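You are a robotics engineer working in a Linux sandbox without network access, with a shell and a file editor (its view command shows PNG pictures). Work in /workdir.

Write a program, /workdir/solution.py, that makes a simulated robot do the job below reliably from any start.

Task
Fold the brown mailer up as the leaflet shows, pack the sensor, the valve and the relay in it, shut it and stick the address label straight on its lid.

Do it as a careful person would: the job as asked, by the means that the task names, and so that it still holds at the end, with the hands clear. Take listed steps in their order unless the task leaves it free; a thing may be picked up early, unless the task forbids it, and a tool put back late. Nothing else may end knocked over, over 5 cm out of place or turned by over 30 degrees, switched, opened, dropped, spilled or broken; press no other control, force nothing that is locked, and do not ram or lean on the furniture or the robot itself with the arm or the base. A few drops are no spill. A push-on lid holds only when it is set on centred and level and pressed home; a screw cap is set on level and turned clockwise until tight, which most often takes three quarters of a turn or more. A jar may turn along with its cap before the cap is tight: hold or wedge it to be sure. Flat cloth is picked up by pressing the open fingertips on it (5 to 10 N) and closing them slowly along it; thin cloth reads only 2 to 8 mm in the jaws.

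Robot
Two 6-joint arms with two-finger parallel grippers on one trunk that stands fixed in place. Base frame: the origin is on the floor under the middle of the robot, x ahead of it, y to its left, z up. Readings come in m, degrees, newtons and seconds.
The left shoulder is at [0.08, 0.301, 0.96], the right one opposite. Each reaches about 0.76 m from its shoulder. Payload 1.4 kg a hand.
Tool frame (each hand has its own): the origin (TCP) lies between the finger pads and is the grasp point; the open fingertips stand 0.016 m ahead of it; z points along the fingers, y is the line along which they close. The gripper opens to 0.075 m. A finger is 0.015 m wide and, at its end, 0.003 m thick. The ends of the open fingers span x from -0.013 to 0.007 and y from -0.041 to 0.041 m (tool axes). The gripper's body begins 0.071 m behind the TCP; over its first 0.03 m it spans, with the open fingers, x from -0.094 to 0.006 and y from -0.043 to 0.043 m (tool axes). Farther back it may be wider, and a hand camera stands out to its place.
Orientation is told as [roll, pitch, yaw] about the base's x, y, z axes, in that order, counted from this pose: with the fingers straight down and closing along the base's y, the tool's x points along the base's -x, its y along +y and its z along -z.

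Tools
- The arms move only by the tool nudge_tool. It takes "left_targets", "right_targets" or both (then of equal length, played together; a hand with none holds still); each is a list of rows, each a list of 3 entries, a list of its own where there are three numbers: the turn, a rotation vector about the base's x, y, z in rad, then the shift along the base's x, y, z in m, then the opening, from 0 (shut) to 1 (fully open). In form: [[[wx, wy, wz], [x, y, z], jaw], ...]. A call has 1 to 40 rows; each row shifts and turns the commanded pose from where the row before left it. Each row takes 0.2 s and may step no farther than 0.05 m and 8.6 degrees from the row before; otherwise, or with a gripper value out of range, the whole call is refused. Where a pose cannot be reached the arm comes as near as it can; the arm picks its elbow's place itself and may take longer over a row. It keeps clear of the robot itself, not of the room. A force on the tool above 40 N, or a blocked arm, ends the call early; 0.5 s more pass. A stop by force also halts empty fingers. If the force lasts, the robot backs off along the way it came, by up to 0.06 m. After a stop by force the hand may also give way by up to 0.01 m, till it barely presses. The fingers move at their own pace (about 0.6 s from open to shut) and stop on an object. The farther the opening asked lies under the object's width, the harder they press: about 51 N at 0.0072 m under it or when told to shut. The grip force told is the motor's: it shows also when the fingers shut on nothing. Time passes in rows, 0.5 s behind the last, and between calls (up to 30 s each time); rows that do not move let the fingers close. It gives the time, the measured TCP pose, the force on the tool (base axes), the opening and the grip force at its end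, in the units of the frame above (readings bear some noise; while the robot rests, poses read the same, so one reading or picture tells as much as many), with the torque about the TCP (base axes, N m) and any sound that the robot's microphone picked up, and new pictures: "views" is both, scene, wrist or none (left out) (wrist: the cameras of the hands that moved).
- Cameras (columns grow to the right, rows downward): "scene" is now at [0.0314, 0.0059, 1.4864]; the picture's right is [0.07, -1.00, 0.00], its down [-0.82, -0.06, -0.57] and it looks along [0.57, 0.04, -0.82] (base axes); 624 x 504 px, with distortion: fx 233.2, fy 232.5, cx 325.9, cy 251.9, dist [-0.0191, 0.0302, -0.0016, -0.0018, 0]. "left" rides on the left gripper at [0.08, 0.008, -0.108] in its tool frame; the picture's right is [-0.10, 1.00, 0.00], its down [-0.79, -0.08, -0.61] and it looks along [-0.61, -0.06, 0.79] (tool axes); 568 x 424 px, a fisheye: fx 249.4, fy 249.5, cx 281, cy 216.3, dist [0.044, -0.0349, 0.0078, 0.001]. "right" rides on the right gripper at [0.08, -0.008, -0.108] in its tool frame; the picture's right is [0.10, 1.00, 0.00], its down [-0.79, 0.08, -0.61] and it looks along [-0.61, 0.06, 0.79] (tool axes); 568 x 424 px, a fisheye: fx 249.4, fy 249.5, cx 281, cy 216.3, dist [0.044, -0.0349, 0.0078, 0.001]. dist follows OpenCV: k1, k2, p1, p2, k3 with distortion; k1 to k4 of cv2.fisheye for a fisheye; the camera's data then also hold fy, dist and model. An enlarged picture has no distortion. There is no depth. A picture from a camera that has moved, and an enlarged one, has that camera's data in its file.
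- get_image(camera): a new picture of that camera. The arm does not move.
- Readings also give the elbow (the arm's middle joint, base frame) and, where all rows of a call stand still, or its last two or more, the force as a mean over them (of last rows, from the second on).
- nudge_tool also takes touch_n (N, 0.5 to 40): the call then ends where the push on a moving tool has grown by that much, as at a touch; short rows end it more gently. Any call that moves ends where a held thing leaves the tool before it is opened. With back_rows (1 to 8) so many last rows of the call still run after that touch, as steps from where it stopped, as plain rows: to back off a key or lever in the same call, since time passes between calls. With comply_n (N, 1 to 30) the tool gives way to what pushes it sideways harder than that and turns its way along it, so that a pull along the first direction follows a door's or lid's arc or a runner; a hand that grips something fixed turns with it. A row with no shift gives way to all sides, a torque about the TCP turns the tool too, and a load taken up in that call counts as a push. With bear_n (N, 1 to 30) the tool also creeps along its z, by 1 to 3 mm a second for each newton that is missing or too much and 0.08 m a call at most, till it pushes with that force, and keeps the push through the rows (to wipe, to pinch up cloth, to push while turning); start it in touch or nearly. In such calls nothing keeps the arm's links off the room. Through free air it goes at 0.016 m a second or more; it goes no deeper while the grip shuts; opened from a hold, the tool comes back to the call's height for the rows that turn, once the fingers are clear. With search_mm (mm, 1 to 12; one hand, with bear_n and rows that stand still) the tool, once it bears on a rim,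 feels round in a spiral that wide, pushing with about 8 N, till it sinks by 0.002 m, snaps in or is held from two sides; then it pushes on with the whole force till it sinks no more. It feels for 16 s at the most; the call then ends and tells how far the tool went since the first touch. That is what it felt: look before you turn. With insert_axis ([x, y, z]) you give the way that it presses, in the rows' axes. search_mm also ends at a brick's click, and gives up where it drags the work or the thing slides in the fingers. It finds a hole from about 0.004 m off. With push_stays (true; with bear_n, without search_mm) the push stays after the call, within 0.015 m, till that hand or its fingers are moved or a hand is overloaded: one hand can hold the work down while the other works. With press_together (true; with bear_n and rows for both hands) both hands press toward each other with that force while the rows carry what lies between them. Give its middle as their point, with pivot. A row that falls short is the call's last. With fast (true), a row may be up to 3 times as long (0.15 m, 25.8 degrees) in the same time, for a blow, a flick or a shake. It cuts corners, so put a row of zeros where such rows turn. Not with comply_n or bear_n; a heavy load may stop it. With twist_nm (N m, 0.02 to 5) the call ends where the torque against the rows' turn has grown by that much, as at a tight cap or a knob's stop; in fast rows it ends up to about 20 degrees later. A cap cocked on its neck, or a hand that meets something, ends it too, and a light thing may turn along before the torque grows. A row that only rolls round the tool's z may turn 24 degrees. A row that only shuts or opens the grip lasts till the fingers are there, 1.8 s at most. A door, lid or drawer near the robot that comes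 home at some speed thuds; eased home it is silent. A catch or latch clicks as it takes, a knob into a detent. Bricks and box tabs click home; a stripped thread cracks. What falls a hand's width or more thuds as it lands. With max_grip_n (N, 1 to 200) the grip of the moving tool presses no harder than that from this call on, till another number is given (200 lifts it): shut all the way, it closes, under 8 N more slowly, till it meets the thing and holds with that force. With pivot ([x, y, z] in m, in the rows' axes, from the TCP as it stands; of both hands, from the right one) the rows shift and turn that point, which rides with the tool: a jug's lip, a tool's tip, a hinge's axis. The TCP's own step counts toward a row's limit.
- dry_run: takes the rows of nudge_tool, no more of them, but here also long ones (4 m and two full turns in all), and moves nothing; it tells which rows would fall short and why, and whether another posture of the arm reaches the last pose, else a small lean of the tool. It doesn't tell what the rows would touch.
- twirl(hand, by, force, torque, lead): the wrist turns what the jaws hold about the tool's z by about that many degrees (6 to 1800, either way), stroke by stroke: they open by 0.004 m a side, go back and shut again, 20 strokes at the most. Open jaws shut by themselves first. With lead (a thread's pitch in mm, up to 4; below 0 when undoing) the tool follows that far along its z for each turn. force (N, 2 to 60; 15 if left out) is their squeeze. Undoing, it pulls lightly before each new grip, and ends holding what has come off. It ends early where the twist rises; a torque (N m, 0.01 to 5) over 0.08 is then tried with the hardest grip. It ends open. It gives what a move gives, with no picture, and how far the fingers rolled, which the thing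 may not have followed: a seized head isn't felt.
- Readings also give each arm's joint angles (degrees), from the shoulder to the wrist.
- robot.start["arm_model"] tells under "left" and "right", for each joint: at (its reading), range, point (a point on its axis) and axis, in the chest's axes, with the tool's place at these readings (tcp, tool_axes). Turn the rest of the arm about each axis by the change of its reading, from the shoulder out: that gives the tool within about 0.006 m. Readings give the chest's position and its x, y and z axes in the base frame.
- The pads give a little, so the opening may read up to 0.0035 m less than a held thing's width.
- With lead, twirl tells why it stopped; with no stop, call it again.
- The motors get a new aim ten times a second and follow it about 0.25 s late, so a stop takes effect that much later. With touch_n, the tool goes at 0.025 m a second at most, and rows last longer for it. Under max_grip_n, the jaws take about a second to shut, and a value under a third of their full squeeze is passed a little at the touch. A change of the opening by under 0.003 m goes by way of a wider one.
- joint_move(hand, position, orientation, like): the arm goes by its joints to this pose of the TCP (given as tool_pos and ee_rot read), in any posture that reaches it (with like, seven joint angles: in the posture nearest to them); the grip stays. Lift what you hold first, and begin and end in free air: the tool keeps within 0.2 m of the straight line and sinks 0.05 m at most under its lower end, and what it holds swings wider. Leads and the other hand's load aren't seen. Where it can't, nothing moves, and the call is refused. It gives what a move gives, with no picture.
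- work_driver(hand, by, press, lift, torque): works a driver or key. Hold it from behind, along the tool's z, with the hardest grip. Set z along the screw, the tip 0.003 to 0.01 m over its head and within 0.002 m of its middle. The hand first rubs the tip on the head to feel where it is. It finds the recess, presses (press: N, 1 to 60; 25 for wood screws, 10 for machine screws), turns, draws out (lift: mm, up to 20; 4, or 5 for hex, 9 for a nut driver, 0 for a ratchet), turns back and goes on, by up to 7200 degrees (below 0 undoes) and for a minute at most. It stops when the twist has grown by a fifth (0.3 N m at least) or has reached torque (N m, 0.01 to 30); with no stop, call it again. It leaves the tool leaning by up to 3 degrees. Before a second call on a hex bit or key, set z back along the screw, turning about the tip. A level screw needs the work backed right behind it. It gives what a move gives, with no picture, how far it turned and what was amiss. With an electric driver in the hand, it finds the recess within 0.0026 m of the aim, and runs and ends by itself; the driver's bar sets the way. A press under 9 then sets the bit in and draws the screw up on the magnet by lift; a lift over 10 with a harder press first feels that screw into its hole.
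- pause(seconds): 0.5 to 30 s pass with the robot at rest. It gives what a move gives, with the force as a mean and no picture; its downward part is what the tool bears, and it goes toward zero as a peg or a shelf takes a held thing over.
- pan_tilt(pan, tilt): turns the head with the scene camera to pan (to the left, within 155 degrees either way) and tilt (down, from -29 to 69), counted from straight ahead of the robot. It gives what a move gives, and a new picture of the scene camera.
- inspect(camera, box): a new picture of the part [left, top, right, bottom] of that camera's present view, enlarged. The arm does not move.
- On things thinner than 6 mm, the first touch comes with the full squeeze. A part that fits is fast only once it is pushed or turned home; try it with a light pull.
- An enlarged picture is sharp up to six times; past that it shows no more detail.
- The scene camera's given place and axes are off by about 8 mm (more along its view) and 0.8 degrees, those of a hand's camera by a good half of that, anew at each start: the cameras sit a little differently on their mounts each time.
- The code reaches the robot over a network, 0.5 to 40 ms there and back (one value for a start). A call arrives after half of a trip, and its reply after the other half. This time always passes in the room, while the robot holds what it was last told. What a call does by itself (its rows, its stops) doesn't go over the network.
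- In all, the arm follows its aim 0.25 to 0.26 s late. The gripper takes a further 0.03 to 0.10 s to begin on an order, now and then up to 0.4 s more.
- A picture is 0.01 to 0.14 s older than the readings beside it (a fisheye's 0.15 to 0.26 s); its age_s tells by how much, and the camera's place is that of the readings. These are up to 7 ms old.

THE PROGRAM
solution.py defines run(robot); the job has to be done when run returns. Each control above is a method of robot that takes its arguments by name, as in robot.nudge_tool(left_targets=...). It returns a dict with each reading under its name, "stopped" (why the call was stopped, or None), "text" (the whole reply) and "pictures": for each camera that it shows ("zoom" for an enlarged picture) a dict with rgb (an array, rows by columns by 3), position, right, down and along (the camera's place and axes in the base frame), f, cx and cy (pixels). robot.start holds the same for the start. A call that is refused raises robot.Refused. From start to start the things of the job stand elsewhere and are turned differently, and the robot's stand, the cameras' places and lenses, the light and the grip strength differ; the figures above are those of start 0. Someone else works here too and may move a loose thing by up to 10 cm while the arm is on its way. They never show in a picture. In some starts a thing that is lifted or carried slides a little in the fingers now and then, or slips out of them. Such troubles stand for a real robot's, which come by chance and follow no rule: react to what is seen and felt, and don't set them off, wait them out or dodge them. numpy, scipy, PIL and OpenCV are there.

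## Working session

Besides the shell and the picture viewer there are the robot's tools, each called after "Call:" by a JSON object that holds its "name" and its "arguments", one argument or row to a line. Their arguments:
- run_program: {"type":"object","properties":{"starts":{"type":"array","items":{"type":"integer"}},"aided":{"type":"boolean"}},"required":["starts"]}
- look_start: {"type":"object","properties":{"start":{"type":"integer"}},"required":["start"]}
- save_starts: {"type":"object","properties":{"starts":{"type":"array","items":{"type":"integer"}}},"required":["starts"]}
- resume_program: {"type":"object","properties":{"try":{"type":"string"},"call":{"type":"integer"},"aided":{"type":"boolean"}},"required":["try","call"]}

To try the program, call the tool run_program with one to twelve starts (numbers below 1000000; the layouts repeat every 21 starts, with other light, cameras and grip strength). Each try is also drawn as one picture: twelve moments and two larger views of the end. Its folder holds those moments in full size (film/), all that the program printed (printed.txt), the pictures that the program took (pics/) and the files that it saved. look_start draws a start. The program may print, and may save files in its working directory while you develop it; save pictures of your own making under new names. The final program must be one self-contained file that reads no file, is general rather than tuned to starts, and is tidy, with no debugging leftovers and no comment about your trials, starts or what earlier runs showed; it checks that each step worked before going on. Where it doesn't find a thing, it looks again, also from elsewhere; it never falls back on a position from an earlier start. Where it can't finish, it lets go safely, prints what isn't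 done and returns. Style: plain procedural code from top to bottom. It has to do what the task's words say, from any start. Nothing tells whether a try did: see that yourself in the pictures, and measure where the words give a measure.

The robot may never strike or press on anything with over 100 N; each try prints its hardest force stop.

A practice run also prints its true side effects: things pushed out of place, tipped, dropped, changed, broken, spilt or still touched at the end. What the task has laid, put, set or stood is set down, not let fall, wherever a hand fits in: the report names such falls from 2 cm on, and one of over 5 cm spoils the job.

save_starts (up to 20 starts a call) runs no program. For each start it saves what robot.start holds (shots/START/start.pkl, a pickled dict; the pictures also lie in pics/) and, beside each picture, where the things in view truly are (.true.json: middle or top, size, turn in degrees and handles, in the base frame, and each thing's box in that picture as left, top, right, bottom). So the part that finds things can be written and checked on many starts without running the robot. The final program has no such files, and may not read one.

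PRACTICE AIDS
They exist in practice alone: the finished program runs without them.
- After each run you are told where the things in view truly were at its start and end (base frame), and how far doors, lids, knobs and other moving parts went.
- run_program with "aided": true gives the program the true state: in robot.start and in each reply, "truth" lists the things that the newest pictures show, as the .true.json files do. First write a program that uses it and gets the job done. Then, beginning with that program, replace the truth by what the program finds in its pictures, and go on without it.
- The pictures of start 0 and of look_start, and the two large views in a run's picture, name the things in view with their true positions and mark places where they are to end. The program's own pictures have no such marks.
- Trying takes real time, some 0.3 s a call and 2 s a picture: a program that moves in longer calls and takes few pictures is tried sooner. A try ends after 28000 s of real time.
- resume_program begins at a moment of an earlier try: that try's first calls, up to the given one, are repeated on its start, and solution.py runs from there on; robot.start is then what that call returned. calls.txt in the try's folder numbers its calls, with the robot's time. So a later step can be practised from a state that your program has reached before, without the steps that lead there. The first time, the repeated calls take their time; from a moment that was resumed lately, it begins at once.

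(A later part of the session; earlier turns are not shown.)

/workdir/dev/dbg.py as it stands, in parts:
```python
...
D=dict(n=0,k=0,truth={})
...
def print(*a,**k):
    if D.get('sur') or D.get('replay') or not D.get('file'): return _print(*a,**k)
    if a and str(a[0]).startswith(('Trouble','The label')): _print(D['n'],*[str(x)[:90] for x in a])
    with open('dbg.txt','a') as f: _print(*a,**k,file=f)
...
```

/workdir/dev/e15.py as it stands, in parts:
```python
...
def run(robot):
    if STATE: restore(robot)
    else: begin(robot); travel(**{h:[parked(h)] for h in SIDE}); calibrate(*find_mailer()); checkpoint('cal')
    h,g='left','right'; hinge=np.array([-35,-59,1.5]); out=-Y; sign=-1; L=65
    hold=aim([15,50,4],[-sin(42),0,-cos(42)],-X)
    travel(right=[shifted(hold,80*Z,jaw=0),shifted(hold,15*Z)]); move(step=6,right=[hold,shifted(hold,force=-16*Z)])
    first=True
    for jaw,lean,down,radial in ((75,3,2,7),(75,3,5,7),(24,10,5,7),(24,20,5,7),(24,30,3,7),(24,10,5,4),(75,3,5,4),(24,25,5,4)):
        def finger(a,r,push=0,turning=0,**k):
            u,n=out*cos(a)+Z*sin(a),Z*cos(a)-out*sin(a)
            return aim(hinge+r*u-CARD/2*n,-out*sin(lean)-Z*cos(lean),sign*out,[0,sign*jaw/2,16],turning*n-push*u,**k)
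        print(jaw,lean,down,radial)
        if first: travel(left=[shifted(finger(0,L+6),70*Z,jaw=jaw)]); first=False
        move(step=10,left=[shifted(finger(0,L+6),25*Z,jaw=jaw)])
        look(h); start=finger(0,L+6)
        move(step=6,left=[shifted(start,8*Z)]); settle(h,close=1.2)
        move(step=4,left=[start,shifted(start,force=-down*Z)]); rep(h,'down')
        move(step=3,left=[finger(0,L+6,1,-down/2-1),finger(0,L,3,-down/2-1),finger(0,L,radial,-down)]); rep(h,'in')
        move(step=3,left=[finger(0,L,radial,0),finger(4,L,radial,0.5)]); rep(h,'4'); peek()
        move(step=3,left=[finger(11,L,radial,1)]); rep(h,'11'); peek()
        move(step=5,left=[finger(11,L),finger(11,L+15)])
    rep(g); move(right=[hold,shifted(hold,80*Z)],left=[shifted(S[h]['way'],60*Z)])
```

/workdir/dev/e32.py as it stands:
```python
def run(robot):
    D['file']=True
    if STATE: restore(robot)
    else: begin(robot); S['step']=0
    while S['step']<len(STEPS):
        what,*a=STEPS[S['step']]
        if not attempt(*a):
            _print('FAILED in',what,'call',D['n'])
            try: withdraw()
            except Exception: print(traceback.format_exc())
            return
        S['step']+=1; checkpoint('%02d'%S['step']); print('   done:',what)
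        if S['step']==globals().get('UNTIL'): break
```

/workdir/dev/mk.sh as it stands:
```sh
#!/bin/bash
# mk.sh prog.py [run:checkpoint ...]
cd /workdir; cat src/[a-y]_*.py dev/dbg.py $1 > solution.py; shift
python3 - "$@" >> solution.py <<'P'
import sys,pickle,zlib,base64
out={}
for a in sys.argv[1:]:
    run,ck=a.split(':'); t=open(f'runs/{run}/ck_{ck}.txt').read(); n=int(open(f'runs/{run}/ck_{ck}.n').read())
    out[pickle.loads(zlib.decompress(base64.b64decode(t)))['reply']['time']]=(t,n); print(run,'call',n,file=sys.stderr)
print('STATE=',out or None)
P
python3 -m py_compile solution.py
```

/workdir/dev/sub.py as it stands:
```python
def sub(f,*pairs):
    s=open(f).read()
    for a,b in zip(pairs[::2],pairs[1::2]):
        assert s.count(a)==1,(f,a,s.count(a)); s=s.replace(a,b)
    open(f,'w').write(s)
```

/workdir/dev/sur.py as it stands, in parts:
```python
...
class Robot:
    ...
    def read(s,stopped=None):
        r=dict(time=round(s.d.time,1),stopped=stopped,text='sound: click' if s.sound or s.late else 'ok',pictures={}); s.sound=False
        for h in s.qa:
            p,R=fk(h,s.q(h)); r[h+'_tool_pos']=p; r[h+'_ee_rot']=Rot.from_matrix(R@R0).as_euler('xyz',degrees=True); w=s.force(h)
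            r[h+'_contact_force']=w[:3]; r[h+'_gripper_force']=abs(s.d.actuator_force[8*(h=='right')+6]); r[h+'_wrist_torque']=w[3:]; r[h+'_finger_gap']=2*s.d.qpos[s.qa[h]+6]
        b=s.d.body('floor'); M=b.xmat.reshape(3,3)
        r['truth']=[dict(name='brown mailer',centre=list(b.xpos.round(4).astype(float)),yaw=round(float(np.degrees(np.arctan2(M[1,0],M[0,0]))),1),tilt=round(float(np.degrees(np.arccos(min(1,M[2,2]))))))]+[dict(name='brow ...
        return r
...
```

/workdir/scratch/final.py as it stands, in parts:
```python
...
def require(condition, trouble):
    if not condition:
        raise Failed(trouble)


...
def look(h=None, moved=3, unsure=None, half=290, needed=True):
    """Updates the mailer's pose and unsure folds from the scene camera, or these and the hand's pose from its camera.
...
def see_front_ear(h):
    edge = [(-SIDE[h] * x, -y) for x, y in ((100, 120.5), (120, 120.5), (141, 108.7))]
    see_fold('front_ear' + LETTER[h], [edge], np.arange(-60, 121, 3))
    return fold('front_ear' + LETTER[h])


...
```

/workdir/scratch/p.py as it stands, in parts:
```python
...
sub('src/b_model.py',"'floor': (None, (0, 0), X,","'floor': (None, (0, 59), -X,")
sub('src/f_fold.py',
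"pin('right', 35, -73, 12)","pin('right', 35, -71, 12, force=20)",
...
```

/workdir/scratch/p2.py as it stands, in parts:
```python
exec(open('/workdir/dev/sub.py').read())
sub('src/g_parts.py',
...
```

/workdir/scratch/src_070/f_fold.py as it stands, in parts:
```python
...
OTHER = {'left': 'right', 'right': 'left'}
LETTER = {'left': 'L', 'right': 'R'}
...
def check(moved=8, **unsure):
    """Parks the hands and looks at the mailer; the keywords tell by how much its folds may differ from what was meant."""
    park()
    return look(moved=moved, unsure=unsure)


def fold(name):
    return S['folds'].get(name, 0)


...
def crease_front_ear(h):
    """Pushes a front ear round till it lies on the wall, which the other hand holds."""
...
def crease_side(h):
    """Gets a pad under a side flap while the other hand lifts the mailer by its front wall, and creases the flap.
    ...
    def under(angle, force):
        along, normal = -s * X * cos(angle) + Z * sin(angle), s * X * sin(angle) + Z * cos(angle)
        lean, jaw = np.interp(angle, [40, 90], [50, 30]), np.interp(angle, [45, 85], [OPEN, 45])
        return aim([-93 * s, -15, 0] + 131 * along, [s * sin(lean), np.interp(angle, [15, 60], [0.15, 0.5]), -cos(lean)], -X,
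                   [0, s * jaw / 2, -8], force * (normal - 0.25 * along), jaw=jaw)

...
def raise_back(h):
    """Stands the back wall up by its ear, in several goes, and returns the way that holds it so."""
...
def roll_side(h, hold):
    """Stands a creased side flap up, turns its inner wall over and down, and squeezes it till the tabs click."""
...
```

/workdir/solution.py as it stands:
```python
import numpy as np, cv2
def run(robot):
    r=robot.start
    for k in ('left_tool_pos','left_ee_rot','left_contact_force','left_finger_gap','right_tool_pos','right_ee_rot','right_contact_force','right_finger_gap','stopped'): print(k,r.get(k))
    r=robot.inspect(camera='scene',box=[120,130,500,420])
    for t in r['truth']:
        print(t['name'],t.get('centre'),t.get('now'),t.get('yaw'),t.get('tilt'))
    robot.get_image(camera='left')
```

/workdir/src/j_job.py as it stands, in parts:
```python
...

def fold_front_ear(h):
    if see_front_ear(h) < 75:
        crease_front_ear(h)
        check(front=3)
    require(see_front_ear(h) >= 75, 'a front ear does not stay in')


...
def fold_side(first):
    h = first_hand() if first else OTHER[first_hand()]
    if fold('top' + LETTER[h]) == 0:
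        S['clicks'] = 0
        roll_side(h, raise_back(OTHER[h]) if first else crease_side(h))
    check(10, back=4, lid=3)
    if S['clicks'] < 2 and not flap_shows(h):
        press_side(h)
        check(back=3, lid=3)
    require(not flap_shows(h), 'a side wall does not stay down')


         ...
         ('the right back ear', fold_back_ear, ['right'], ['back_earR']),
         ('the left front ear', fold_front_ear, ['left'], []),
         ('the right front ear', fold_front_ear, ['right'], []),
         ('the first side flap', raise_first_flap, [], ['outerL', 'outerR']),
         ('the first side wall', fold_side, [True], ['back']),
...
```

```bash
cd /workdir; cp -r src scratch/src_071; cat src/h_lid.py; grep -n "SHUT" src/*.py
```

```text
# ---------------------------------------------------------------- shutting the lid

CORNER = 40  # how far from the tuck flap's crease the fingertips lie
TUCK = 114  # how far the tuck flap is creased
SHUT = 85  # from this angle on the lid counts as shut
SQUEEZE = 118  # how far it is bent while the lid comes down; it clears the front wall from 103 degrees on


def lid_angle():
    return fold('back') + fold('lid') - 90


def panel(name, lid, **more):
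    """The pose of a panel with the lid at an angle from upright; in the end the back wall gives way."""
    back = np.interp(lid, [20, 50], [S['folds']['back'], 88])
    return S['box'] @ panel_poses({**S['folds'], 'back': back, 'lid': lid + 90 - back, **more})[name]


def backed(w, by, **more):
    """The same way, drawn back along the fingers."""
    return shifted(w, -by * Z, np.zeros(3), frame=w['pose'], **more)


def steer(h, hold, ways, step=8):
    """Like pinned, but after each way the command is corrected by what the hand has missed it by."""
    for w in ways:
        pinned(h, hold, [w], step)
        debug('steer', miss(h), S['box'][:3, :3].T @ S[h]['trim'][:3])
        S[h]['trim'][:3] = np.clip(S[h]['trim'][:3] - 0.6 * S['box'][:3, :3] @ miss(h), -30, 30)


def on_wing(h, angle, down=0):
    """The way that pinches a wing of the upright lid."""
    s, name = SIDE[h], 'wing' + LETTER[h]
    w = aim([-116 * s, 194, CARD / 2], [s * sin(62), -cos(62), 0], -s * Z, frame=panel(name, lid_angle(), **{name: angle}), jaw=0)
    return {**w, 'force': -down * Z}


def turn_wings():
    """Pinches both wings and turns them in, one after the other."""
    first = {h: on_wing(h, max(18, fold('wing' + LETTER[h]))) for h in SIDE}
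    travel(**{h: [shifted(w, [-90 * SIDE[h], -5, 45], jaw=56), shifted(w, [-42 * SIDE[h], 3, 20])] for h, w in first.items()})
    move(step=12, **{h: [shifted(w)] for h, w in first.items()})
    for h in SIDE:
        settle(h, close=2, tries=2)
    move(rest=2, **{h: [w] for h, w in first.items()})
    rep('left', 'pinch'); rep('right', 'pinch')
    require(min(map(gap, SIDE)) > 0.8, 'the fingers have missed a wing')
    there = (60, 80, 100, 115, 115, 100, 80, 55)
    angles = [(a, a) for a in (25, 40)] + [(a, 40) for a in there] + [(55, a) for a in there]
    move(step=14, **{h: [on_wing(h, pair[i], 1) for pair in angles] for i, h in enumerate(SIDE)})
    move(step=15, **{h: [on_wing(h, 55)] + [backed(on_wing(h, 55), 0, jaw=30)] * 2 + [backed(on_wing(h, 55), 50)] for h in SIDE})
    S['folds'].update(wingL=55, wingR=55)
    park()


def round_wing(h, angle, effort=1):
    """The way of one finger on a wing's outer face, while the other one comes behind the lid."""
    s = SIDE[h]
    along, normal = -s * X * cos(angle) + Z * sin(angle), s * X * sin(angle) + Z * cos(angle)
    place = [-82.7 * s, 186, CARD / 2] + 40 * along - 2 * normal
    jaw = place[2] + np.interp(angle, [90, 135], [12, 2])
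    force = np.interp(angle, [50, 100, 140, 170], [0, 5, 5, 0]) * s * X + np.interp(angle, [50, 70, 100], [0, 1, 0]) * Z
    return aim(place, [s * sin(70), -cos(70), 0], -s * Z, [-6, -s * jaw / 2, 16], effort * force, panel('lid', lid_angle()), jaw=jaw)


def flatten_wing(h):
    """Squeezes a wing flat onto the lid, so that it then stays square to it."""
    s, g = SIDE[h], OTHER[h]
    hold = aim([30 * s, -61, 42], [-0.45 * s, 0, -1], -s * Y, force=-14 * Z, jaw=0)
    rest = S['folds']['wing' + LETTER[h]]
    first = round_wing(h, rest - 12, 0)
    travel(**{h: [shifted(first, [-55 * s, -8, 12], jaw=first['jaw']), shifted(first, -10 * s * X)],
              g: [idle(hold, 90, jaw=30), idle(hold, 40)]})
    move(step=10, **{h: [first], g: [idle(hold)] + [idle(hold, jaw=0)] * 3 + [hold]})
    steer(h, hold, [round_wing(h, a) for a in np.linspace(rest + 10, 135, 5)], 9)
    pinned(h, hold, [round_wing(h, 150)] + [shifted(round_wing(h, 178), -8 * s * X, jaw=0)] * 4, 9)
    rep(h, 'flat')
    S[h]['trim'] = np.zeros(6)
    pinned(h, hold, [shifted(round_wing(h, a, 0), -8 * s * X, jaw=round_wing(h, a)['jaw']) for a in (165, 145, 125, 105)] + [
        shifted(round_wing(h, 90, 0), [-15 * s, -5, 0], jaw=70), shifted(round_wing(h, 90, 0), [-70 * s, -5, 20])], 14)
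    lift(145, **{g: 30})
    S['folds']['wing' + LETTER[h]] = 95
    park()


def on_rim(h):
    """The way of shut fingers that hold the box down by the top of a side wall."""
    s = SIDE[h]
    ahead = np.interp(S['box'][0, 3], [345, 390], [0, 0.25])
    return aim([-90 * s, -25, 69], [s * sin(42), ahead, -cos(42)], -X, [3, 2.5 * s, 16], -17 * Z, jaw=0)


def hold_rim():
    hold = on_rim('right')
    travel(right=[shifted(backed(hold, 70), -30 * Y, jaw=0), idle(hold, 10)])
    settle('right', close=1)
    move(step=8, right=[idle(hold), hold])
    return hold


def turn_tuck(hold):
    """Pinches the tuck flap and turns it forward, while the lid leans back to give the wrist room."""
    upright = lid_angle()

    def pinch(lid, tuck, push=0):
        return aim([-38, 274, CARD / 2], [sin(40), -cos(40), 0], -Z, frame=panel('tuck', lid, tuck=tuck), jaw=0) | {
            'force': -push * panel('lid', lid)[:3, 2]}

    first = pinch(upright - 4, max(24, fold('tuck')))
    travel(left=[shifted(first, [-80, -10, 45], jaw=60), shifted(first, [-30, -6, 42])])
    move(step=10, left=[first | {'jaw': None}])
    settle('left', close=2, tries=2)
    move(rest=2, left=[first])
    rep('left', 'pinch')
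    require(gap('left') > 0.8, 'the fingers have missed the tuck flap')
    back = next(a for a in range(-24, -46, -2) if margin('left', pinch(a, TUCK + 2)['pose']) > 1 or a < -42)
    pinned('left', hold, [pinch(upright + t * (back - upright), t * (TUCK + 2), 1.5 + 1.5 * t) for t in np.linspace(0.3, 1, 7)], 10)
    rep('left', 'turned %d' % back); peek('turned', c=(0, 40, 110), half=200)
    rest = 0.56 * TUCK - 7
    pinned('left', hold, [pinch(back + t * (25 - back), TUCK + t * (rest - 22 - TUCK), 3 - 4.5 * t) for t in np.linspace(0.2, 1, 5)], 14)
    free = backed(pinch(8, rest), 0, jaw=30)
    pinned('left', hold, [pinch(8, rest), free, free, backed(free, 55), shifted(backed(free, 55), -60 * X)], 15)
    S['folds'].update(lid=92 - S['folds']['back'], tuck=rest)


def tip_lid(hold, angle=52):
    """Pushes the lid forward from behind, so that it stays within the arm's reach."""
    def behind(lid, force=0):
        return aim([-58, 222, -7], [sin(70), -cos(70), 0], -Z, force=force * Z, frame=panel('lid', lid), jaw=0)

    start = lid_angle() - 7
    travel(left=[shifted(behind(start), [-55, -8, 12], jaw=0)])
    pinned('left', hold, [behind(start)] + [behind(a, 2) for a in np.linspace(start + 12, angle, 5)], 12)
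    rep('left', 'tipped')
    pinned('left', hold, [behind(a) for a in (45, 30, 15)] + [shifted(behind(15), [-70, 0, 30])], 15)
    S['folds']['lid'] = 112 - S['folds']['back']
    lift(right=0)


def astride(place, lean, point, force, jaw):
    """The way of the left hand, which comes from the side and has its fingers one behind the other."""
    return aim(place, 1.8 * X + Y * sin(lean) - Z * cos(lean), Y * cos(lean) + Z * sin(lean), point, force, jaw=jaw)


def on_corner(lid, tuck, push=0, slack=4, down=0):
    """The way with one fingertip behind the lid and one on the tuck flap, which pushes toward the lid's hinge and round it."""
    L, T = (inv(S['box']) @ panel(name, lid, tuck=tuck) for name in ('lid', 'tuck'))
    rear, front = at(L, [25, 239 - CORNER, -0.5]), at(T, [25, 239 + CORNER, -0.5])
    jaw, inward = min(np.linalg.norm(rear - front) + slack, OPEN), unit(at(L, [25, 124, 0]) - front)
    return astride(front, lid + tuck / 2 - 90, [6, -jaw / 2, 16], push * inward - down * np.cross(X, inward), jaw) | {'inward': inward}


def on_lid(lid, lean, force, jaw=OPEN):
    """The way of the rear fingertip on the lid, which pushes square to it."""
    T = inv(S['box']) @ panel('lid', lid)
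    return astride(at(T, [25, 239 - CORNER, -0.5]), lean, [6, jaw / 2, 16], force * T[:3, 2], jaw)


def felt_lid():
    """The lid's angle, by where the left hand's rear fingertip lies on it."""
    _, y, z = where('left', [6, gap('left') / 2, 16]) - at(inv(S['box']) @ panel('lid', 60), [0, 124, 0])
    return np.degrees(np.arctan2(-y, z))


def tuck_in(hold):
    """Takes the corner of lid and tuck flap between the fingers, and swings it down till the flap is in the box."""
    lid, rest = lid_angle(), fold('tuck')
    first = on_corner(lid + 2, rest + 6)
    travel(left=[shifted(first, [-80, 0, 45], jaw=first['jaw']), shifted(first, [-10, 4, 30])])
    move(step=10, left=[shifted(first, [0, 0, 4])])
    settle('left', close=2)
    trim = S['left']['trim'].copy()
    for angle, tuck in ((42, 59), (50, 72), (50, 88), (48, 101), (46, 110), (45, SQUEEZE)):  # the lid yields first, to spare friction
        push = 5.5 * max(min(tuck, TUCK) - rest, 0) / (TUCK - rest)
        w = on_corner(angle, tuck, push, np.interp(tuck, [74, SQUEEZE], [8, 4]), 0.8)
        pinned('left', hold, [w], 6)
        off = miss('left')
        S['left']['trim'][:3] -= S['box'][:3, :3] @ (0.4 * off + 0.4 * w['inward'] * (off @ w['inward']))
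        debug('steer', off, S['box'][:3, :3].T @ S['left']['trim'][:3], 'in %.1f' % (off @ w['inward']), 'felt %.0f' % felt_lid())
    down = 1.8
    for _ in range(7):
        angle = min(felt_lid() + 9, 73)
        pinned('left', hold, [on_corner(angle, SQUEEZE, 4.5, down=down)], 6)
        debug('steer', miss('left'), 'down %.1f for %.0f' % (down, angle), 'felt %.0f' % felt_lid())
        if felt_lid() > 67:
            break
        down = np.clip(down + 0.13 * (angle - felt_lid()), 0.5, 8)
    require(felt_lid() > 63, 'the lid does not come down')
    rep('left'); peek('swing', c=(0, 20, 90), half=170)
    S['left']['trim'] = trim
    push = max(3, down + 0.5)
    pinned('left', hold, [on_lid(73, 25, push, 56), on_lid(75, 8, push, 62), on_lid(79, -8, push + 1, 66)], 6)
    rep('left'); peek('let go', c=(0, 20, 90), half=170)
    require(miss('left')[2] < 25, 'the fingers are caught on the lid')


def raise_lid(hold):
    """Pushes a lid that hangs too low back up, by the edge of the tuck flap."""
    def on_edge(lid, push=0, off=0):
        edge = at(inv(S['box']) @ panel('tuck', lid), [-25, 299, CARD / 2])
        return aim(edge - off * Y, [0.6, 0.25, -1], Y, [0, 4, 0], push * (Y + 0.2 * Z), jaw=0)

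    start = lid_angle()
    travel(left=[shifted(on_edge(start, 0, 14), [-30, 0, 60], jaw=0), on_edge(start, 0, 14)])
    pinned('left', hold, [on_edge(start, 1)] + [on_edge(a, 2) for a in np.linspace(start - 8, -20, 7)], 10)
    rep('left', 'raised'); peek('raised', c=(0, 20, 110), half=200)
    pinned('left', hold, [on_edge(0), on_edge(20, 0, 10), shifted(on_edge(30, 0, 20), -60 * X)], 15)
    lift(right=0)
    S['folds']['lid'] = 100 - fold('back')


def press_lid(hold):
    for force in (11, 17):
        pinned('left', hold, [on_lid(90, -10, 6, 66), on_lid(90, -10, force, 66)], 6)
        rep('left', 'pressed')
        if where('left')[2] < 67:
            break
    lift(120, left=66, right=0)
    S['folds'].update(lid=181 - fold('back'), tuck=85)


def view_lid():
    """Measures from the side how far the lid is shut, and where the box stands for the left hand."""
    def folds(lid):
        return {**S['folds'], 'lid': lid + 90 - fold('back'), 'tuck': 85 if lid > 66 else 52}

    travel(left=[aim([-125, 0, 170], X - Z, Y, jaw=OPEN)])
    pic = without_fingers('left')
    T, worth = inv(hand_camera('left')) @ S['box'], (pic['brown'] - 0.4) * pic['valid']
    S['folds'] = folds(max(range(10, 92, 3), key=lambda lid: (mailer_mask(pic, T, panel_poses(folds(lid))) * worth).sum()))
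    debug('lid', lid_angle())
    look('left', 6, dict(back=3, lid=5, tuck=6))
    debug('lid', lid_angle(), fold('back'), fold('tuck'))
    S['left']['local'] = np.zeros(6)


def see_lid():
    travel(right=[parked('right') | {'jaw': None}])
    view_lid()
    travel(left=[parked('left')])
    look(moved=8, needed=False)

src/h_lid.py:5:SHUT = 85  # from this angle on the lid counts as shut
src/i_label.py:200:    require(lid_angle() > SHUT, 'the lid has opened')
src/j_job.py:114:    require(lid_angle() > SHUT, 'the lid does not stay shut')
src/j_job.py:118:    if not S['pinch'] and lid_angle() <= SHUT:
```

```bash
cd /workdir; python3 - <<'E'
exec(open('/workdir/dev/sub.py').read())
sub('src/h_lid.py','SHUT = 85','SHUT = 80')
sub('src/f_fold.py','np.interp(angle, [15, 60], [0.15, 0.5])','np.interp(angle, [15, 60], [0.32, 0.5])')
sub('src/j_job.py',
'''def fold_front_ear(h):
    if see_front_ear(h) < 75:
        crease_front_ear(h)
        check(front=3)
    require(see_front_ear(h) >= 75, 'a front ear does not stay in')
''','''def fold_front_ears():
    for h in 2 * list(SIDE):
        if see_front_ear(h) < 82:
            crease_front_ear(h)
            check(front=3)
    require(min(map(see_front_ear, SIDE)) >= 82, 'a front ear does not stay in')
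''',
'''         ('the left front ear', fold_front_ear, ['left'], []),
         ('the right front ear', fold_front_ear, ['right'], []),
''','''         ('the front ears', fold_front_ears, [], []),
''',
'''        S['clicks'] = 0
        roll_side(h, raise_back(OTHER[h]) if first else crease_side(h))
''','''        if first:
            hold = raise_back(OTHER[h])
        else:
            hold = crease_side(h)
            look(moved=5, unsure={'outer' + LETTER[h]: 18}, needed=False)
            require(fold('outer' + LETTER[h]) > 28, 'a side flap does not stay up')
        S['clicks'] = 0
        roll_side(h, hold)
''')
E
python3 - <<'E'
import glob,re
# spread of the front-ear readings against the truth
import collections
C=collections.Counter()
for d in sorted(glob.glob('/workdir/runs/06[6-9]_*')+glob.glob('/workdir/runs/07[02]_*')):
    try: t=open(d+'/dbg.txt').read()
    except: continue
    for s,p,a,rest in re.findall(r'edge front_ear(\w) ([\d.]+) ([-\d.]+)(.*)',t):
        m=re.search(s+r'frontear=(-?\d+)',rest)
        C[(s,float(p)>0.07,round(float(a)),m and int(m[1]))]+=1
for k in sorted(C,key=str): print(k,C[k],end='; ')
E
```

```text
('L', False, -39, None) 1; ('L', False, 90, None) 1; ('L', True, -36, -36) 1; ('L', True, -36, -37) 1; ('L', True, -39, -38) 2; ('L', True, -39, -39) 14; ('L', True, -40, -39) 3; ('L', True, -40, -40) 6; ('L', True, -42, -40) 1; ('L', True, -42, -41) 5; ('L', True, -42, -42) 11; ('L', True, -44, -42) 1; ('L', True, -44, -43) 1; ('L', True, -46, -45) 1; ('L', True, 90, 91) 1; ('L', True, 92, 91) 22; ('L', True, 92, 92) 2; ('L', True, 93, 91) 4; ('L', True, 93, 92) 18; ('R', False, -39, None) 1; ('R', False, -45, -45) 1; ('R', False, 90, None) 1; ('R', True, -36, -36) 1; ('R', True, -38, -37) 1; ('R', True, -39, -38) 2; ('R', True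, -39, -39) 11; ('R', True, -40, -39) 6; ('R', True, -40, -40) 4; ('R', True, -42, -40) 3; ('R', True, -42, -41) 5; ('R', True, -42, -42) 11; ('R', True, -42, None) 1; ('R', True, -45, -43) 1; ('R', True, 90, 90) 1; ('R', True, 90, 91) 6; ('R', True, 92, 91) 19; ('R', True, 92, 92) 3; ('R', True, 92, None) 7; ('R', True, 93, 91) 3; ('R', True, 93, 92) 7; ('R', True, 93, None) 1; 
```

```bash
cd /workdir; cat > dev/e34.py <<'E'
UNTIL=9
_cfe=crease_front_ear
def crease_front_ear(h):
    global pinned
    if not D.get('inj') and S['reply']['time']*10%2<1:
        D['inj']=1; _p=pinned; print('INJECTED')
        def pinned(h,hold,ways,step=8): _p(h,hold,ways[:-2] if step==9 else ways[2:],step)
        try: _cfe(h)
        finally: pinned=_p
    else: _cfe(h)
E
cat dev/e32.py >> dev/e34.py; dev/mk.sh dev/e34.py
```

```text
(no output)
```

Call:
{"name": "run_program", "arguments": {
  "starts": [84,86,100,102,89,94],
  "aided": true
}}

```text
start 84: the program ran to its end; ended at 604 s after 304 calls; force stops 0; side effects: none; picture: runs/074_start84/film.png
truly, at the start (base frame, m): brown mailer middle [0.409, 0.076, 0.741], turned -54.0 degrees; sensor middle [0.376, 0.499, 0.748], turned 24.0 degrees; brown mailer inside top [0.413, 0.078, 0.743], turned -54.0 degrees; valve middle [0.571, 0.357, 0.749], turned 37.0 degrees; relay middle [0.295, 0.419, 0.75], turned 100.0 degrees; address label middle [0.511, -0.193, 0.815], turned -111.0 degrees; brown mailer left inner wall middle [0.293, 0.235, 0.741], turned to 0.0 degrees (shut 90.0, open 0.0); brown mailer left wall top middle [0.314, 0.207, 0.741], turned to 0.0 degrees (shut 90.0, open 0.0); brown mailer left outer wall middle [0.335, 0.178, 0.741], turned to -0.0 degrees (shut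 90.0, open 0.0); brown mailer left back ear middle [0.413, 0.223, 0.741], turned to 0.0 degrees (shut 90.0, open 0.0); brown mailer left front ear middle [0.268, 0.116, 0.741], turned to -0.0 degrees (shut 90.0, open 0.0); label feeder middle [0.546, -0.206, 0.777], turned -111.0 degrees; brown mailer left lid wing middle [0.493, 0.269, 0.741], turned to 0.0 degrees (shut 90.0, open 0.0); brown mailer back wall middle [0.483, 0.13, 0.741], turned to -0.0 degrees (shut 90.0, open 0.0); brown mailer right front ear middle [0.405, -0.071, 0.741], turned to -0.0 degrees (shut 90.0, open 0.0); brown mailer front wall middle [0.336, 0.022, 0.741], turned to 0.0 degrees (shut 90.0, open 0.0)
truly, at the end (base frame, m): brown mailer middle [0.357, 0.066, 0.741], turned -92.0 degrees; sensor middle [0.376, 0.499, 0.748], turned 24.0 degrees; brown mailer inside top [0.361, 0.066, 0.743], turned -92.0 degrees; valve middle [0.571, 0.357, 0.749], turned 37.0 degrees; relay middle [0.295, 0.419, 0.75], turned 100.0 degrees; address label middle [0.511, -0.193, 0.815], turned -111.0 degrees; brown mailer left lid wing middle [0.432, 0.17, 0.864], turned to 0.3 degrees (shut 90.0, open 0.0); brown mailer left wall top middle [0.36, 0.156, 0.807], turned to 88.3 degrees (shut 90.0, open 0.0); brown mailer left front ear middle [0.328, 0.157, 0.772], turned to 89.5 degrees (shut 90.0, open 0.0); brown mailer left outer wall middle [0.361, 0.16, 0.774], turned to 89.6 degrees (shut 90.0, open 0.0); brown mailer left inner wall middle [0.36, 0.152, 0.775], turned to 91.1 degrees (shut 90.0, open 0.0); brown mailer left back ear middle [0.396, 0.155, 0.775], turned to 89.5 degrees (shut 90.0, open 0.0); brown mailer tuck flap middle [0.438, 0.063, 0.949], turned to 0.1 degrees (shut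 90.0, open 0.0); brown mailer front wall middle [0.299, 0.068, 0.774], turned to 90.7 degrees (shut 90.0, open 0.0); brown mailer lid middle [0.429, 0.064, 0.863], turned to 0.1 degrees (shut 90.0, open 0.0); brown mailer back wall middle [0.42, 0.064, 0.774], turned to 84.1 degrees (shut 90.0, open 0.0)
truly, parts that move: brown mailer left inner wall turns from 90 (shut) to 0 (open) degrees: 0 at the start, 0 to 112.6 on the way, 91.1 at the end; brown mailer left wall top turns from 90 (shut) to 0 (open) degrees: 0 at the start, 0 to 90.3 on the way, 88.3 at the end; brown mailer left outer wall turns from 90 (shut) to 0 (open) degrees: -0 at the start, -0.5 to 90.4 on the way, 89.6 at the end; brown mailer left back ear turns from 90 (shut) to 0 (open) degrees: 0 at the start, 0 to 172 on the way, 89.5 at the end; brown mailer left front ear turns from 90 (shut) to 0 (open) degrees: -0 at the start, -78.8 to 172 on the way, 89.5 at the end; brown mailer left lid wing turns from 90 (shut) to 0 (open) degrees: 0 at the start, 0 to 0.4 on the way, 0.3 at the end; brown mailer back wall turns from 90 (shut) to 0 (open) degrees: -0 at the start, -0.2 to 86.9 on the way, 84.1 at the end; brown mailer right front ear turns from 90 (shut) to 0 (open) degrees: -0 at the start, -78.8 to 172 on the way, 89.5 at the end
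92 Trouble: the finger has missed the front wall
206 Trouble: a side flap does not stay up

start 86: the program ran to its end; ended at 605 s after 315 calls; force stops 0; side effects: none; picture: runs/074_start86/film.png
truly, at the start (base frame, m): brown mailer middle [0.354, 0.08, 0.741], turned -106.0 degrees; sensor middle [0.54, 0.234, 0.748], turned 23.0 degrees; brown mailer inside top [0.358, 0.079, 0.743], turned -106.0 degrees; valve middle [0.318, 0.438, 0.749], turned -50.0 degrees; relay middle [0.483, 0.371, 0.75], turned -16.0 degrees; address label middle [0.435, -0.265, 0.815], turned -116.0 degrees; brown mailer right front ear middle [0.235, -0.007, 0.741], turned to -0.0 degrees (shut 90.0, open 0.0); brown mailer right outer wall middle [0.319, -0.041, 0.741], turned to -0.0 degrees (shut 90.0, open 0.0); brown mailer right wall top middle [0.31, -0.075, 0.741], turned to 0.0 degrees (shut 90.0, open 0.0); brown mailer right inner wall middle [0.3, -0.109, 0.741], turned to 0.0 degrees (shut 90.0, open 0.0); brown mailer front wall middle [0.267, 0.105, 0.741], turned to 0.0 degrees (shut 90.0, open 0.0); brown mailer right back ear middle [0.409, -0.056, 0.741], turned to 0.0 degrees (shut 90.0, open 0.0); brown mailer left front ear middle [0.3, 0.217, 0.741], turned to -0.0 degrees (shut 90.0, open 0.0); brown mailer left wall top middle [0.399, 0.236, 0.741], turned to 0.0 degrees (shut 90.0, open 0.0); brown mailer left inner wall middle [0.409, 0.27, 0.741], turned to 0.0 degrees (shut 90.0, open 0.0); brown mailer back wall middle [0.442, 0.055, 0.741], turned to -0.0 degrees (shut 90.0, open 0.0)
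truly, at the end (base frame, m): brown mailer middle [0.38, 0.137, 0.741], turned -88.0 degrees; sensor middle [0.585, 0.431, 0.748], turned -1.0 degrees; brown mailer inside top [0.384, 0.137, 0.743], turned -88.0 degrees; valve middle [0.569, 0.34, 0.749], turned 0.0 degrees; relay middle [0.49, 0.404, 0.75], turned 0.0 degrees; address label middle [0.435, -0.265, 0.815], turned -116.0 degrees; brown mailer left wall top middle [0.377, 0.227, 0.807], turned to 83.7 degrees (shut 90.0, open 0.0); brown mailer left lid wing middle [0.448, 0.246, 0.864], turned to 0.3 degrees (shut 90.0, open 0.0); brown mailer left front ear middle [0.345, 0.226, 0.772], turned to 89.5 degrees (shut 90.0, open 0.0); brown mailer left outer wall middle [0.377, 0.231, 0.774], turned to 89.6 degrees (shut 90.0, open 0.0); brown mailer left inner wall middle [0.377, 0.223, 0.775], turned to 95.6 degrees (shut 90.0, open 0.0); brown mailer left back ear middle [0.413, 0.228, 0.775], turned to 89.8 degrees (shut 90.0, open 0.0); label feeder middle [0.469, -0.281, 0.777], turned -116.0 degrees; brown mailer tuck flap middle [0.462, 0.14, 0.949], turned to 0.0 degrees (shut 90.0, open 0.0); brown mailer front wall middle [0.322, 0.135, 0.774], turned to 91.2 degrees (shut 90.0, open 0.0); brown mailer lid middle [0.452, 0.14, 0.863], turned to -0.2 degrees (shut 90.0, open 0.0)
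truly, parts that move: brown mailer right front ear turns from 90 (shut) to 0 (open) degrees: -0 at the start, -78.9 to 172 on the way, 89.5 at the end; brown mailer right outer wall turns from 90 (shut) to 0 (open) degrees: -0 at the start, -0 to 90.4 on the way, 89.6 at the end; brown mailer right wall top turns from 90 (shut) to 0 (open) degrees: 0 at the start, 0 to 99 on the way, 87.6 at the end; brown mailer right inner wall turns from 90 (shut) to 0 (open) degrees: 0 at the start, 0 to 113.6 on the way, 91.8 at the end; brown mailer front wall turns from 90 (shut) to 0 (open) degrees: 0 at the start, 0 to 161.9 on the way, 91.2 at the end; brown mailer right back ear turns from 90 (shut) to 0 (open) degrees: 0 at the start, 0 to 172 on the way, 89.7 at the end; brown mailer left front ear turns from 90 (shut) to 0 (open) degrees: -0 at the start, -78.9 to 172 on the way, 89.5 at the end; brown mailer left wall top turns from 90 (shut) to 0 (open) degrees: 0 at the start, 0 to 89.5 on the way, 83.7 at the end

start 100: the program ran to its end; ended at 685 s after 355 calls; force stops 0; side effects: none; picture: runs/074_start100/film.png
truly, at the start (base frame, m): brown mailer middle [0.309, 0.081, 0.741], turned -77.0 degrees; sensor middle [0.476, 0.338, 0.748], turned -85.0 degrees; brown mailer inside top [0.313, 0.082, 0.743], turned -77.0 degrees; valve middle [0.293, 0.368, 0.749], turned 66.0 degrees; relay middle [0.398, 0.353, 0.75], turned -64.0 degrees; address label middle [0.533, -0.23, 0.815], turned -115.0 degrees; brown mailer right front ear middle [0.249, -0.053, 0.741], turned to -0.0 degrees (shut 90.0, open 0.0); brown mailer front wall middle [0.221, 0.06, 0.741], turned to 0.0 degrees (shut 90.0, open 0.0); brown mailer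 right outer wall middle [0.339, -0.042, 0.741], turned to -0.0 degrees (shut 90.0, open 0.0); brown mailer right wall top middle [0.347, -0.076, 0.741], turned to 0.0 degrees (shut 90.0, open 0.0); brown mailer left inner wall middle [0.263, 0.273, 0.741], turned to 0.0 degrees (shut 90.0, open 0.0); brown mailer right inner wall middle [0.355, -0.111, 0.741], turned to 0.0 degrees (shut 90.0, open 0.0); brown mailer left wall top middle [0.272, 0.238, 0.741], turned to 0.0 degrees (shut 90.0, open 0.0); brown mailer left back ear middle [0.37, 0.215, 0.741], turned to 0.0 degrees (shut 90.0, open 0.0); brown mailer right back ear middle [0.424, -0.011, 0.741], turned to 0.0 degrees (shut 90.0, open 0.0); brown mailer left outer wall middle [0.28, 0.204, 0.741], turned to -0.0 degrees (shut 90.0, open 0.0)
truly, at the end (base frame, m): brown mailer middle [0.363, 0.007, 0.741], turned -85.0 degrees; sensor middle [0.476, 0.338, 0.748], turned -85.0 degrees; brown mailer inside top [0.367, 0.007, 0.743], turned -85.0 degrees; valve middle [0.579, 0.37, 0.749], turned 0.0 degrees; relay middle [0.564, 0.29, 0.75], turned 0.0 degrees; address label middle [0.533, -0.23, 0.815], turned -115.0 degrees; brown mailer left inner wall middle [0.348, 0.198, 0.762], turned to -0.6 degrees (shut 90.0, open 0.0); brown mailer left wall top middle [0.35, 0.168, 0.744], turned to 31.8 degrees (shut 90.0, open 0.0); brown mailer left lid wing middle [0.426, 0.119, 0.864], turned to 0.1 degrees (shut 90.0, open 0.0); brown mailer left outer wall middle [0.353, 0.133, 0.742], turned to 0.4 degrees (shut 90.0, open 0.0); brown mailer left front ear middle [0.323, 0.099, 0.772], turned to 79.0 degrees (shut 90.0, open 0.0); brown mailer right lid wing middle [0.443, -0.093, 0.864], turned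 to 0.2 degrees (shut 90.0, open 0.0); brown mailer right wall top middle [0.37, -0.083, 0.807], turned to 87.8 degrees (shut 90.0, open 0.0); brown mailer left back ear middle [0.392, 0.101, 0.775], turned to 86.5 degrees (shut 90.0, open 0.0); brown mailer right outer wall middle [0.371, -0.086, 0.774], turned to 89.6 degrees (shut 90.0, open 0.0); label feeder middle [0.567, -0.246, 0.777], turned -115.0 degrees
truly, parts that move: brown mailer right front ear turns from 90 (shut) to 0 (open) degrees: -0 at the start, -78.9 to 172 on the way, 89.5 at the end; brown mailer front wall turns from 90 (shut) to 0 (open) degrees: 0 at the start, 0 to 162 on the way, 90.7 at the end; brown mailer right outer wall turns from 90 (shut) to 0 (open) degrees: -0 at the start, -0.1 to 90.4 on the way, 89.6 at the end; brown mailer right wall top turns from 90 (shut) to 0 (open) degrees: 0 at the start, 0 to 98.2 on the way, 87.8 at the end; brown mailer left inner wall turns from 90 (shut) to 0 (open) degrees: 0 at the start, -0.8 to 8.5 on the way, -0.6 at the end; brown mailer right inner wall turns from 90 (shut) to 0 (open) degrees: 0 at the start, -0.1 to 112.6 on the way, 91.5 at the end; brown mailer left wall top turns from 90 (shut) to 0 (open) degrees: 0 at the start, 0 to 32.8 on the way, 31.8 at the end; brown mailer left back ear turns from 90 (shut) to 0 (open) degrees: 0 at the start, 0 to 172 on the way, 86.5 at the end
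293 Trouble: a side flap does not stay up
309 Trouble: a side flap does not stay up
331 Trouble: a side flap does not stay up
353 Trouble: a side flap does not stay up
FAILED in the second side wall call 353

start 102: the program ran to its end; ended at 516 s after 267 calls; force stops 0; side effects: none; picture: runs/074_start102/film.png
truly, at the start (base frame, m): brown mailer middle [0.328, 0.038, 0.741], turned -60.0 degrees; sensor middle [0.407, 0.38, 0.748], turned 40.0 degrees; brown mailer inside top [0.332, 0.04, 0.743], turned -60.0 degrees; valve middle [0.319, 0.337, 0.749], turned -57.0 degrees; relay middle [0.505, 0.307, 0.75], turned -98.0 degrees; address label middle [0.465, -0.396, 0.815], turned -53.0 degrees; brown mailer front wall middle [0.249, -0.008, 0.741], turned to 0.0 degrees (shut 90.0, open 0.0); brown mailer right front ear middle [0.308, -0.108, 0.741], turned to -0.0 degrees (shut 90.0, open 0.0); brown mailer left lid wing middle [0.433, 0.22, 0.741], turned to 0.0 degrees (shut 90.0, open 0.0); brown mailer right outer wall middle [0.391, -0.072, 0.741], turned to -0.0 degrees (shut 90.0, open 0.0); brown mailer left back ear middle [0.349, 0.183, 0.741], turned to 0.0 degrees (shut 90.0, open 0.0); brown mailer left front ear middle [0.192, 0.094, 0.741], turned to -0.0 degrees (shut 90.0, open 0.0); brown mailer right wall top middle [0.409, -0.103, 0.741], turned to 0.0 degrees (shut 90.0, open 0.0); brown mailer left inner wall middle [0.23, 0.209, 0.741], turned to 0.0 degrees (shut 90.0, open 0.0); brown mailer right inner wall middle [0.426, -0.133, 0.741], turned to 0.0 degrees (shut 90.0, open 0.0); brown mailer left wall top middle [0.248, 0.178, 0.741], turned to -0.0 degrees (shut 90.0, open 0.0)
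truly, at the end (base frame, m): brown mailer middle [0.356, 0.021, 0.741], turned -93.0 degrees; sensor middle [0.407, 0.38, 0.748], turned 40.0 degrees; brown mailer inside top [0.36, 0.021, 0.743], turned -93.0 degrees; valve middle [0.552, 0.378, 0.749], turned -1.0 degrees; relay middle [0.505, 0.307, 0.75], turned -98.0 degrees; address label middle [0.465, -0.396, 0.815], turned -53.0 degrees; label feeder middle [0.495, -0.373, 0.777], turned -53.0 degrees; brown mailer left lid wing middle [0.433, 0.123, 0.864], turned to 0.3 degrees (shut 90.0, open 0.0); brown mailer left wall top middle [0.36, 0.111, 0.807], turned to 87.0 degrees (shut 90.0, open 0.0); brown mailer left front ear middle [0.328, 0.113, 0.772], turned to 89.5 degrees (shut 90.0, open 0.0); brown mailer left outer wall middle [0.361, 0.115, 0.774], turned to 89.6 degrees (shut 90.0, open 0.0); brown mailer left inner wall middle [0.36, 0.107, 0.775], turned to 92.4 degrees (shut 90.0, open 0.0); brown mailer left back ear middle [0.396, 0.109, 0.775], turned to 89.6 degrees (shut 90.0, open 0.0); brown mailer right lid wing middle [0.422, -0.089, 0.864], turned to 0.1 degrees (shut 90.0, open 0.0); brown mailer right wall top middle [0.351, -0.069, 0.807], turned to 88.1 degrees (shut 90.0, open 0.0); brown mailer right front ear middle [0.319, -0.067, 0.772], turned to 89.5 degrees (shut 90.0, open 0.0)
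truly, parts that move: brown mailer front wall turns from 90 (shut) to 0 (open) degrees: 0 at the start, 0 to 161.6 on the way, 91.2 at the end; brown mailer right front ear turns from 90 (shut) to 0 (open) degrees: -0 at the start, -78.8 to 172 on the way, 89.5 at the end; brown mailer left lid wing turns from 90 (shut) to 0 (open) degrees: 0 at the start, 0 to 0.4 on the way, 0.3 at the end; brown mailer right outer wall turns from 90 (shut) to 0 (open) degrees: -0 at the start, -0.1 to 90.4 on the way, 89.6 at the end; brown mailer left back ear turns from 90 (shut) to 0 (open) degrees: 0 at the start, 0 to 172 on the way, 89.6 at the end; brown mailer left front ear turns from 90 (shut) to 0 (open) degrees: -0 at the start, -78.8 to 172 on the way, 89.5 at the end; brown mailer right wall top turns from 90 (shut) to 0 (open) degrees: 0 at the start, 0 to 90.3 on the way, 88.1 at the end; brown mailer left inner wall turns from 90 (shut) to 0 (open) degrees: 0 at the start, 0 to 111.6 on the way, 92.4 at the end

start 89: the program ran to its end; ended at 522 s after 272 calls; force stops 0; side effects: none; picture: runs/074_start89/film.png
truly, at the start (base frame, m): brown mailer middle [0.375, -0.156, 0.741], turned -58.0 degrees; sensor middle [0.358, 0.171, 0.748], turned 119.0 degrees; brown mailer inside top [0.378, -0.154, 0.743], turned -58.0 degrees; valve middle [0.507, 0.277, 0.749], turned -22.0 degrees; relay middle [0.504, 0.167, 0.75], turned 134.0 degrees; address label middle [0.546, -0.409, 0.815], turned -54.0 degrees; brown mailer front wall middle [0.297, -0.204, 0.741], turned to 0.0 degrees (shut 90.0, open 0.0); brown mailer right front ear middle [0.36, -0.302, 0.741], turned to -0.0 degrees (shut 90.0, open 0.0); brown mailer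 right outer wall middle [0.441, -0.263, 0.741], turned to -0.0 degrees (shut 90.0, open 0.0); brown mailer left front ear middle [0.237, -0.105, 0.741], turned to -0.0 degrees (shut 90.0, open 0.0); brown mailer back wall middle [0.452, -0.107, 0.741], turned to -0.0 degrees (shut 90.0, open 0.0); brown mailer right wall top middle [0.46, -0.293, 0.741], turned to 0.0 degrees (shut 90.0, open 0.0); brown mailer left outer wall middle [0.308, -0.049, 0.741], turned to -0.0 degrees (shut 90.0, open 0.0); brown mailer right back ear middle [0.513, -0.207, 0.741], turned to 0.0 degrees (shut 90.0, open 0.0); brown mailer right inner wall middle [0.479, -0.323, 0.741], turned to 0.0 degrees (shut 90.0, open 0.0); brown mailer left wall top middle [0.289, -0.019, 0.741], turned to 0.0 degrees (shut 90.0, open 0.0)
truly, at the end (base frame, m): brown mailer middle [0.377, -0.028, 0.741], turned -90.0 degrees; sensor middle [0.599, 0.231, 0.748], turned -179.0 degrees; brown mailer inside top [0.381, -0.028, 0.743], turned -90.0 degrees; valve middle [0.507, 0.277, 0.749], turned -22.0 degrees; relay middle [0.604, 0.32, 0.75], turned -179.0 degrees; address label middle [0.546, -0.409, 0.815], turned -54.0 degrees; brown mailer right lid wing middle [0.45, -0.134, 0.864], turned to 0.1 degrees (shut 90.0, open 0.0); brown mailer right wall top middle [0.378, -0.118, 0.807], turned to 86.2 degrees (shut 90.0, open 0.0); brown mailer right front ear middle [0.346, -0.119, 0.772], turned to 89.9 degrees (shut 90.0, open 0.0); brown mailer right outer wall middle [0.378, -0.122, 0.774], turned to 89.8 degrees (shut 90.0, open 0.0); label feeder middle [0.576, -0.387, 0.777], turned -54.0 degrees; brown mailer right inner wall middle [0.378, -0.115, 0.775], turned to 93.1 degrees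 (shut 90.0, open 0.0); brown mailer right back ear middle [0.414, -0.118, 0.775], turned to 89.5 degrees (shut 90.0, open 0.0); brown mailer left lid wing middle [0.448, 0.078, 0.864], turned to 0.2 degrees (shut 90.0, open 0.0); brown mailer left wall top middle [0.377, 0.062, 0.807], turned to 86.8 degrees (shut 90.0, open 0.0); brown mailer left front ear middle [0.345, 0.061, 0.772], turned to 89.5 degrees (shut 90.0, open 0.0)
truly, parts that move: brown mailer front wall turns from 90 (shut) to 0 (open) degrees: 0 at the start, 0 to 161.8 on the way, 91.2 at the end; brown mailer right front ear turns from 90 (shut) to 0 (open) degrees: -0 at the start, -78.8 to 172 on the way, 89.9 at the end; brown mailer right outer wall turns from 90 (shut) to 0 (open) degrees: -0 at the start, -0 to 90.4 on the way, 89.8 at the end; brown mailer left front ear turns from 90 (shut) to 0 (open) degrees: -0 at the start, -78.8 to 172 on the way, 89.5 at the end; brown mailer back wall turns from 90 (shut) to 0 (open) degrees: -0 at the start, -0.4 to 87.9 on the way, 83.8 at the end; brown mailer right wall top turns from 90 (shut) to 0 (open) degrees: 0 at the start, 0 to 89.6 on the way, 86.2 at the end; brown mailer left outer wall turns from 90 (shut) to 0 (open) degrees: -0 at the start, -0 to 90.4 on the way, 89.6 at the end; brown mailer right back ear turns from 90 (shut) to 0 (open) degrees: 0 at the start, 0 to 172 on the way, 89.5 at the end

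start 94: the program ran to its end; ended at 928 s after 564 calls; force stops 0; side effects: none; picture: runs/074_start94/film.png
truly, at the start (base frame, m): brown mailer middle [0.495, 0.05, 0.741], turned 144.0 degrees; sensor middle [0.477, 0.463, 0.748], turned -39.0 degrees; brown mailer inside top [0.493, 0.046, 0.743], turned 144.0 degrees; valve middle [0.413, 0.331, 0.749], turned 20.0 degrees; relay middle [0.593, 0.321, 0.75], turned 124.0 degrees; address label middle [0.558, -0.38, 0.815], turned -82.0 degrees; brown mailer right lid wing middle [0.302, -0.036, 0.741], turned to -0.0 degrees (shut 90.0, open 0.0); brown mailer lid middle [0.389, -0.098, 0.741], turned to -0.0 degrees (shut 90.0, open 0.0); brown mailer tuck flap middle [0.338, -0.167, 0.741], turned to -0.0 degrees (shut 90.0, open 0.0); brown mailer right back ear middle [0.348, 0.045, 0.741], turned to -0.0 degrees (shut 90.0, open 0.0); brown mailer back wall middle [0.441, -0.025, 0.741], turned to -0.0 degrees (shut 90.0, open 0.0); brown mailer right outer wall middle [0.393, 0.123, 0.741], turned to -0.0 degrees (shut 90.0, open 0.0); brown mailer right wall top middle [0.364, 0.144, 0.741], turned to -0.0 degrees (shut 90.0, open 0.0); brown mailer left lid wing middle [0.474, -0.16, 0.741], turned to 0.0 degrees (shut 90.0, open 0.0); brown mailer right inner wall middle [0.335, 0.165, 0.741], turned to -0.0 degrees (shut 90.0, open 0.0); brown mailer left back ear middle [0.536, -0.092, 0.741], turned to 0.0 degrees (shut 90.0, open 0.0)
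truly, at the end (base frame, m): brown mailer middle [0.455, -0.028, 0.768], turned -63.0 degrees; sensor middle [0.477, 0.463, 0.748], turned -39.0 degrees; brown mailer inside top [0.459, -0.026, 0.768], turned -63.0 degrees; valve middle [0.504, 0.354, 0.749], turned 1.0 degrees; relay middle [0.593, 0.321, 0.75], turned 124.0 degrees; address label middle [0.558, -0.38, 0.815], turned -82.0 degrees; brown mailer left inner wall middle [0.402, 0.141, 0.826], turned to 0.7 degrees (shut 90.0, open 0.0); brown mailer left wall top middle [0.405, 0.112, 0.806], turned to 0.6 degrees (shut 90.0, open 0.0); label feeder middle [0.595, -0.375, 0.777], turned -82.0 degrees; brown mailer right front ear middle [0.481, -0.117, 0.815], turned to 86.5 degrees (shut 90.0, open 0.0); brown mailer right inner wall middle [0.544, -0.204, 0.769], turned to -0.1 degrees (shut 90.0, open 0.0); brown mailer right wall top middle [0.528, -0.173, 0.769], turned to -0.1 degrees (shut 90.0, open 0.0); brown mailer left outer wall middle [0.409, 0.082, 0.786], turned to 37.9 degrees (shut 90.0, open 0.0); brown mailer right outer wall middle [0.512, -0.141, 0.769], turned to 0.2 degrees (shut 90.0, open 0.0); brown mailer left front ear middle [0.398, 0.047, 0.814], turned to 82.8 degrees (shut 90.0, open 0.0); brown mailer front wall middle [0.418, -0.047, 0.825], turned to 84.8 degrees (shut 90.0, open 0.0)
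truly, parts that move: brown mailer right lid wing turns from 90 (shut) to 0 (open) degrees: -0 at the start, -0 to 0.3 on the way, 0.2 at the end; brown mailer lid turns from 90 (shut) to 0 (open) degrees: -0 at the start, -1.1 to 0.2 on the way, -1 at the end; brown mailer tuck flap turns from 90 (shut) to 0 (open) degrees: -0 at the start, -0 to 0.4 on the way, 0.4 at the end; brown mailer right back ear turns from 90 (shut) to 0 (open) degrees: -0 at the start, -0 to 172 on the way, 90.1 at the end; brown mailer back wall turns from 90 (shut) to 0 (open) degrees: -0 at the start, -0.1 to 67.9 on the way, 27.7 at the end; brown mailer right outer wall turns from 90 (shut) to 0 (open) degrees: -0 at the start, -0 to 4.7 on the way, 0.2 at the end; brown mailer right wall top turns from 90 (shut) to 0 (open) degrees: -0 at the start, -0.2 to -0 on the way, -0.1 at the end; brown mailer left lid wing turns from 90 (shut) to 0 (open) degrees: 0 at the start, 0 to 0.4 on the way, 0.3 at the end
305 Trouble: the front and back walls do not stand up
395 Trouble: the mailer does not look as it should
478 Trouble: the mailer does not look as it should
562 Trouble: the mailer does not look as it should
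FAILED in the first side wall call 562
```

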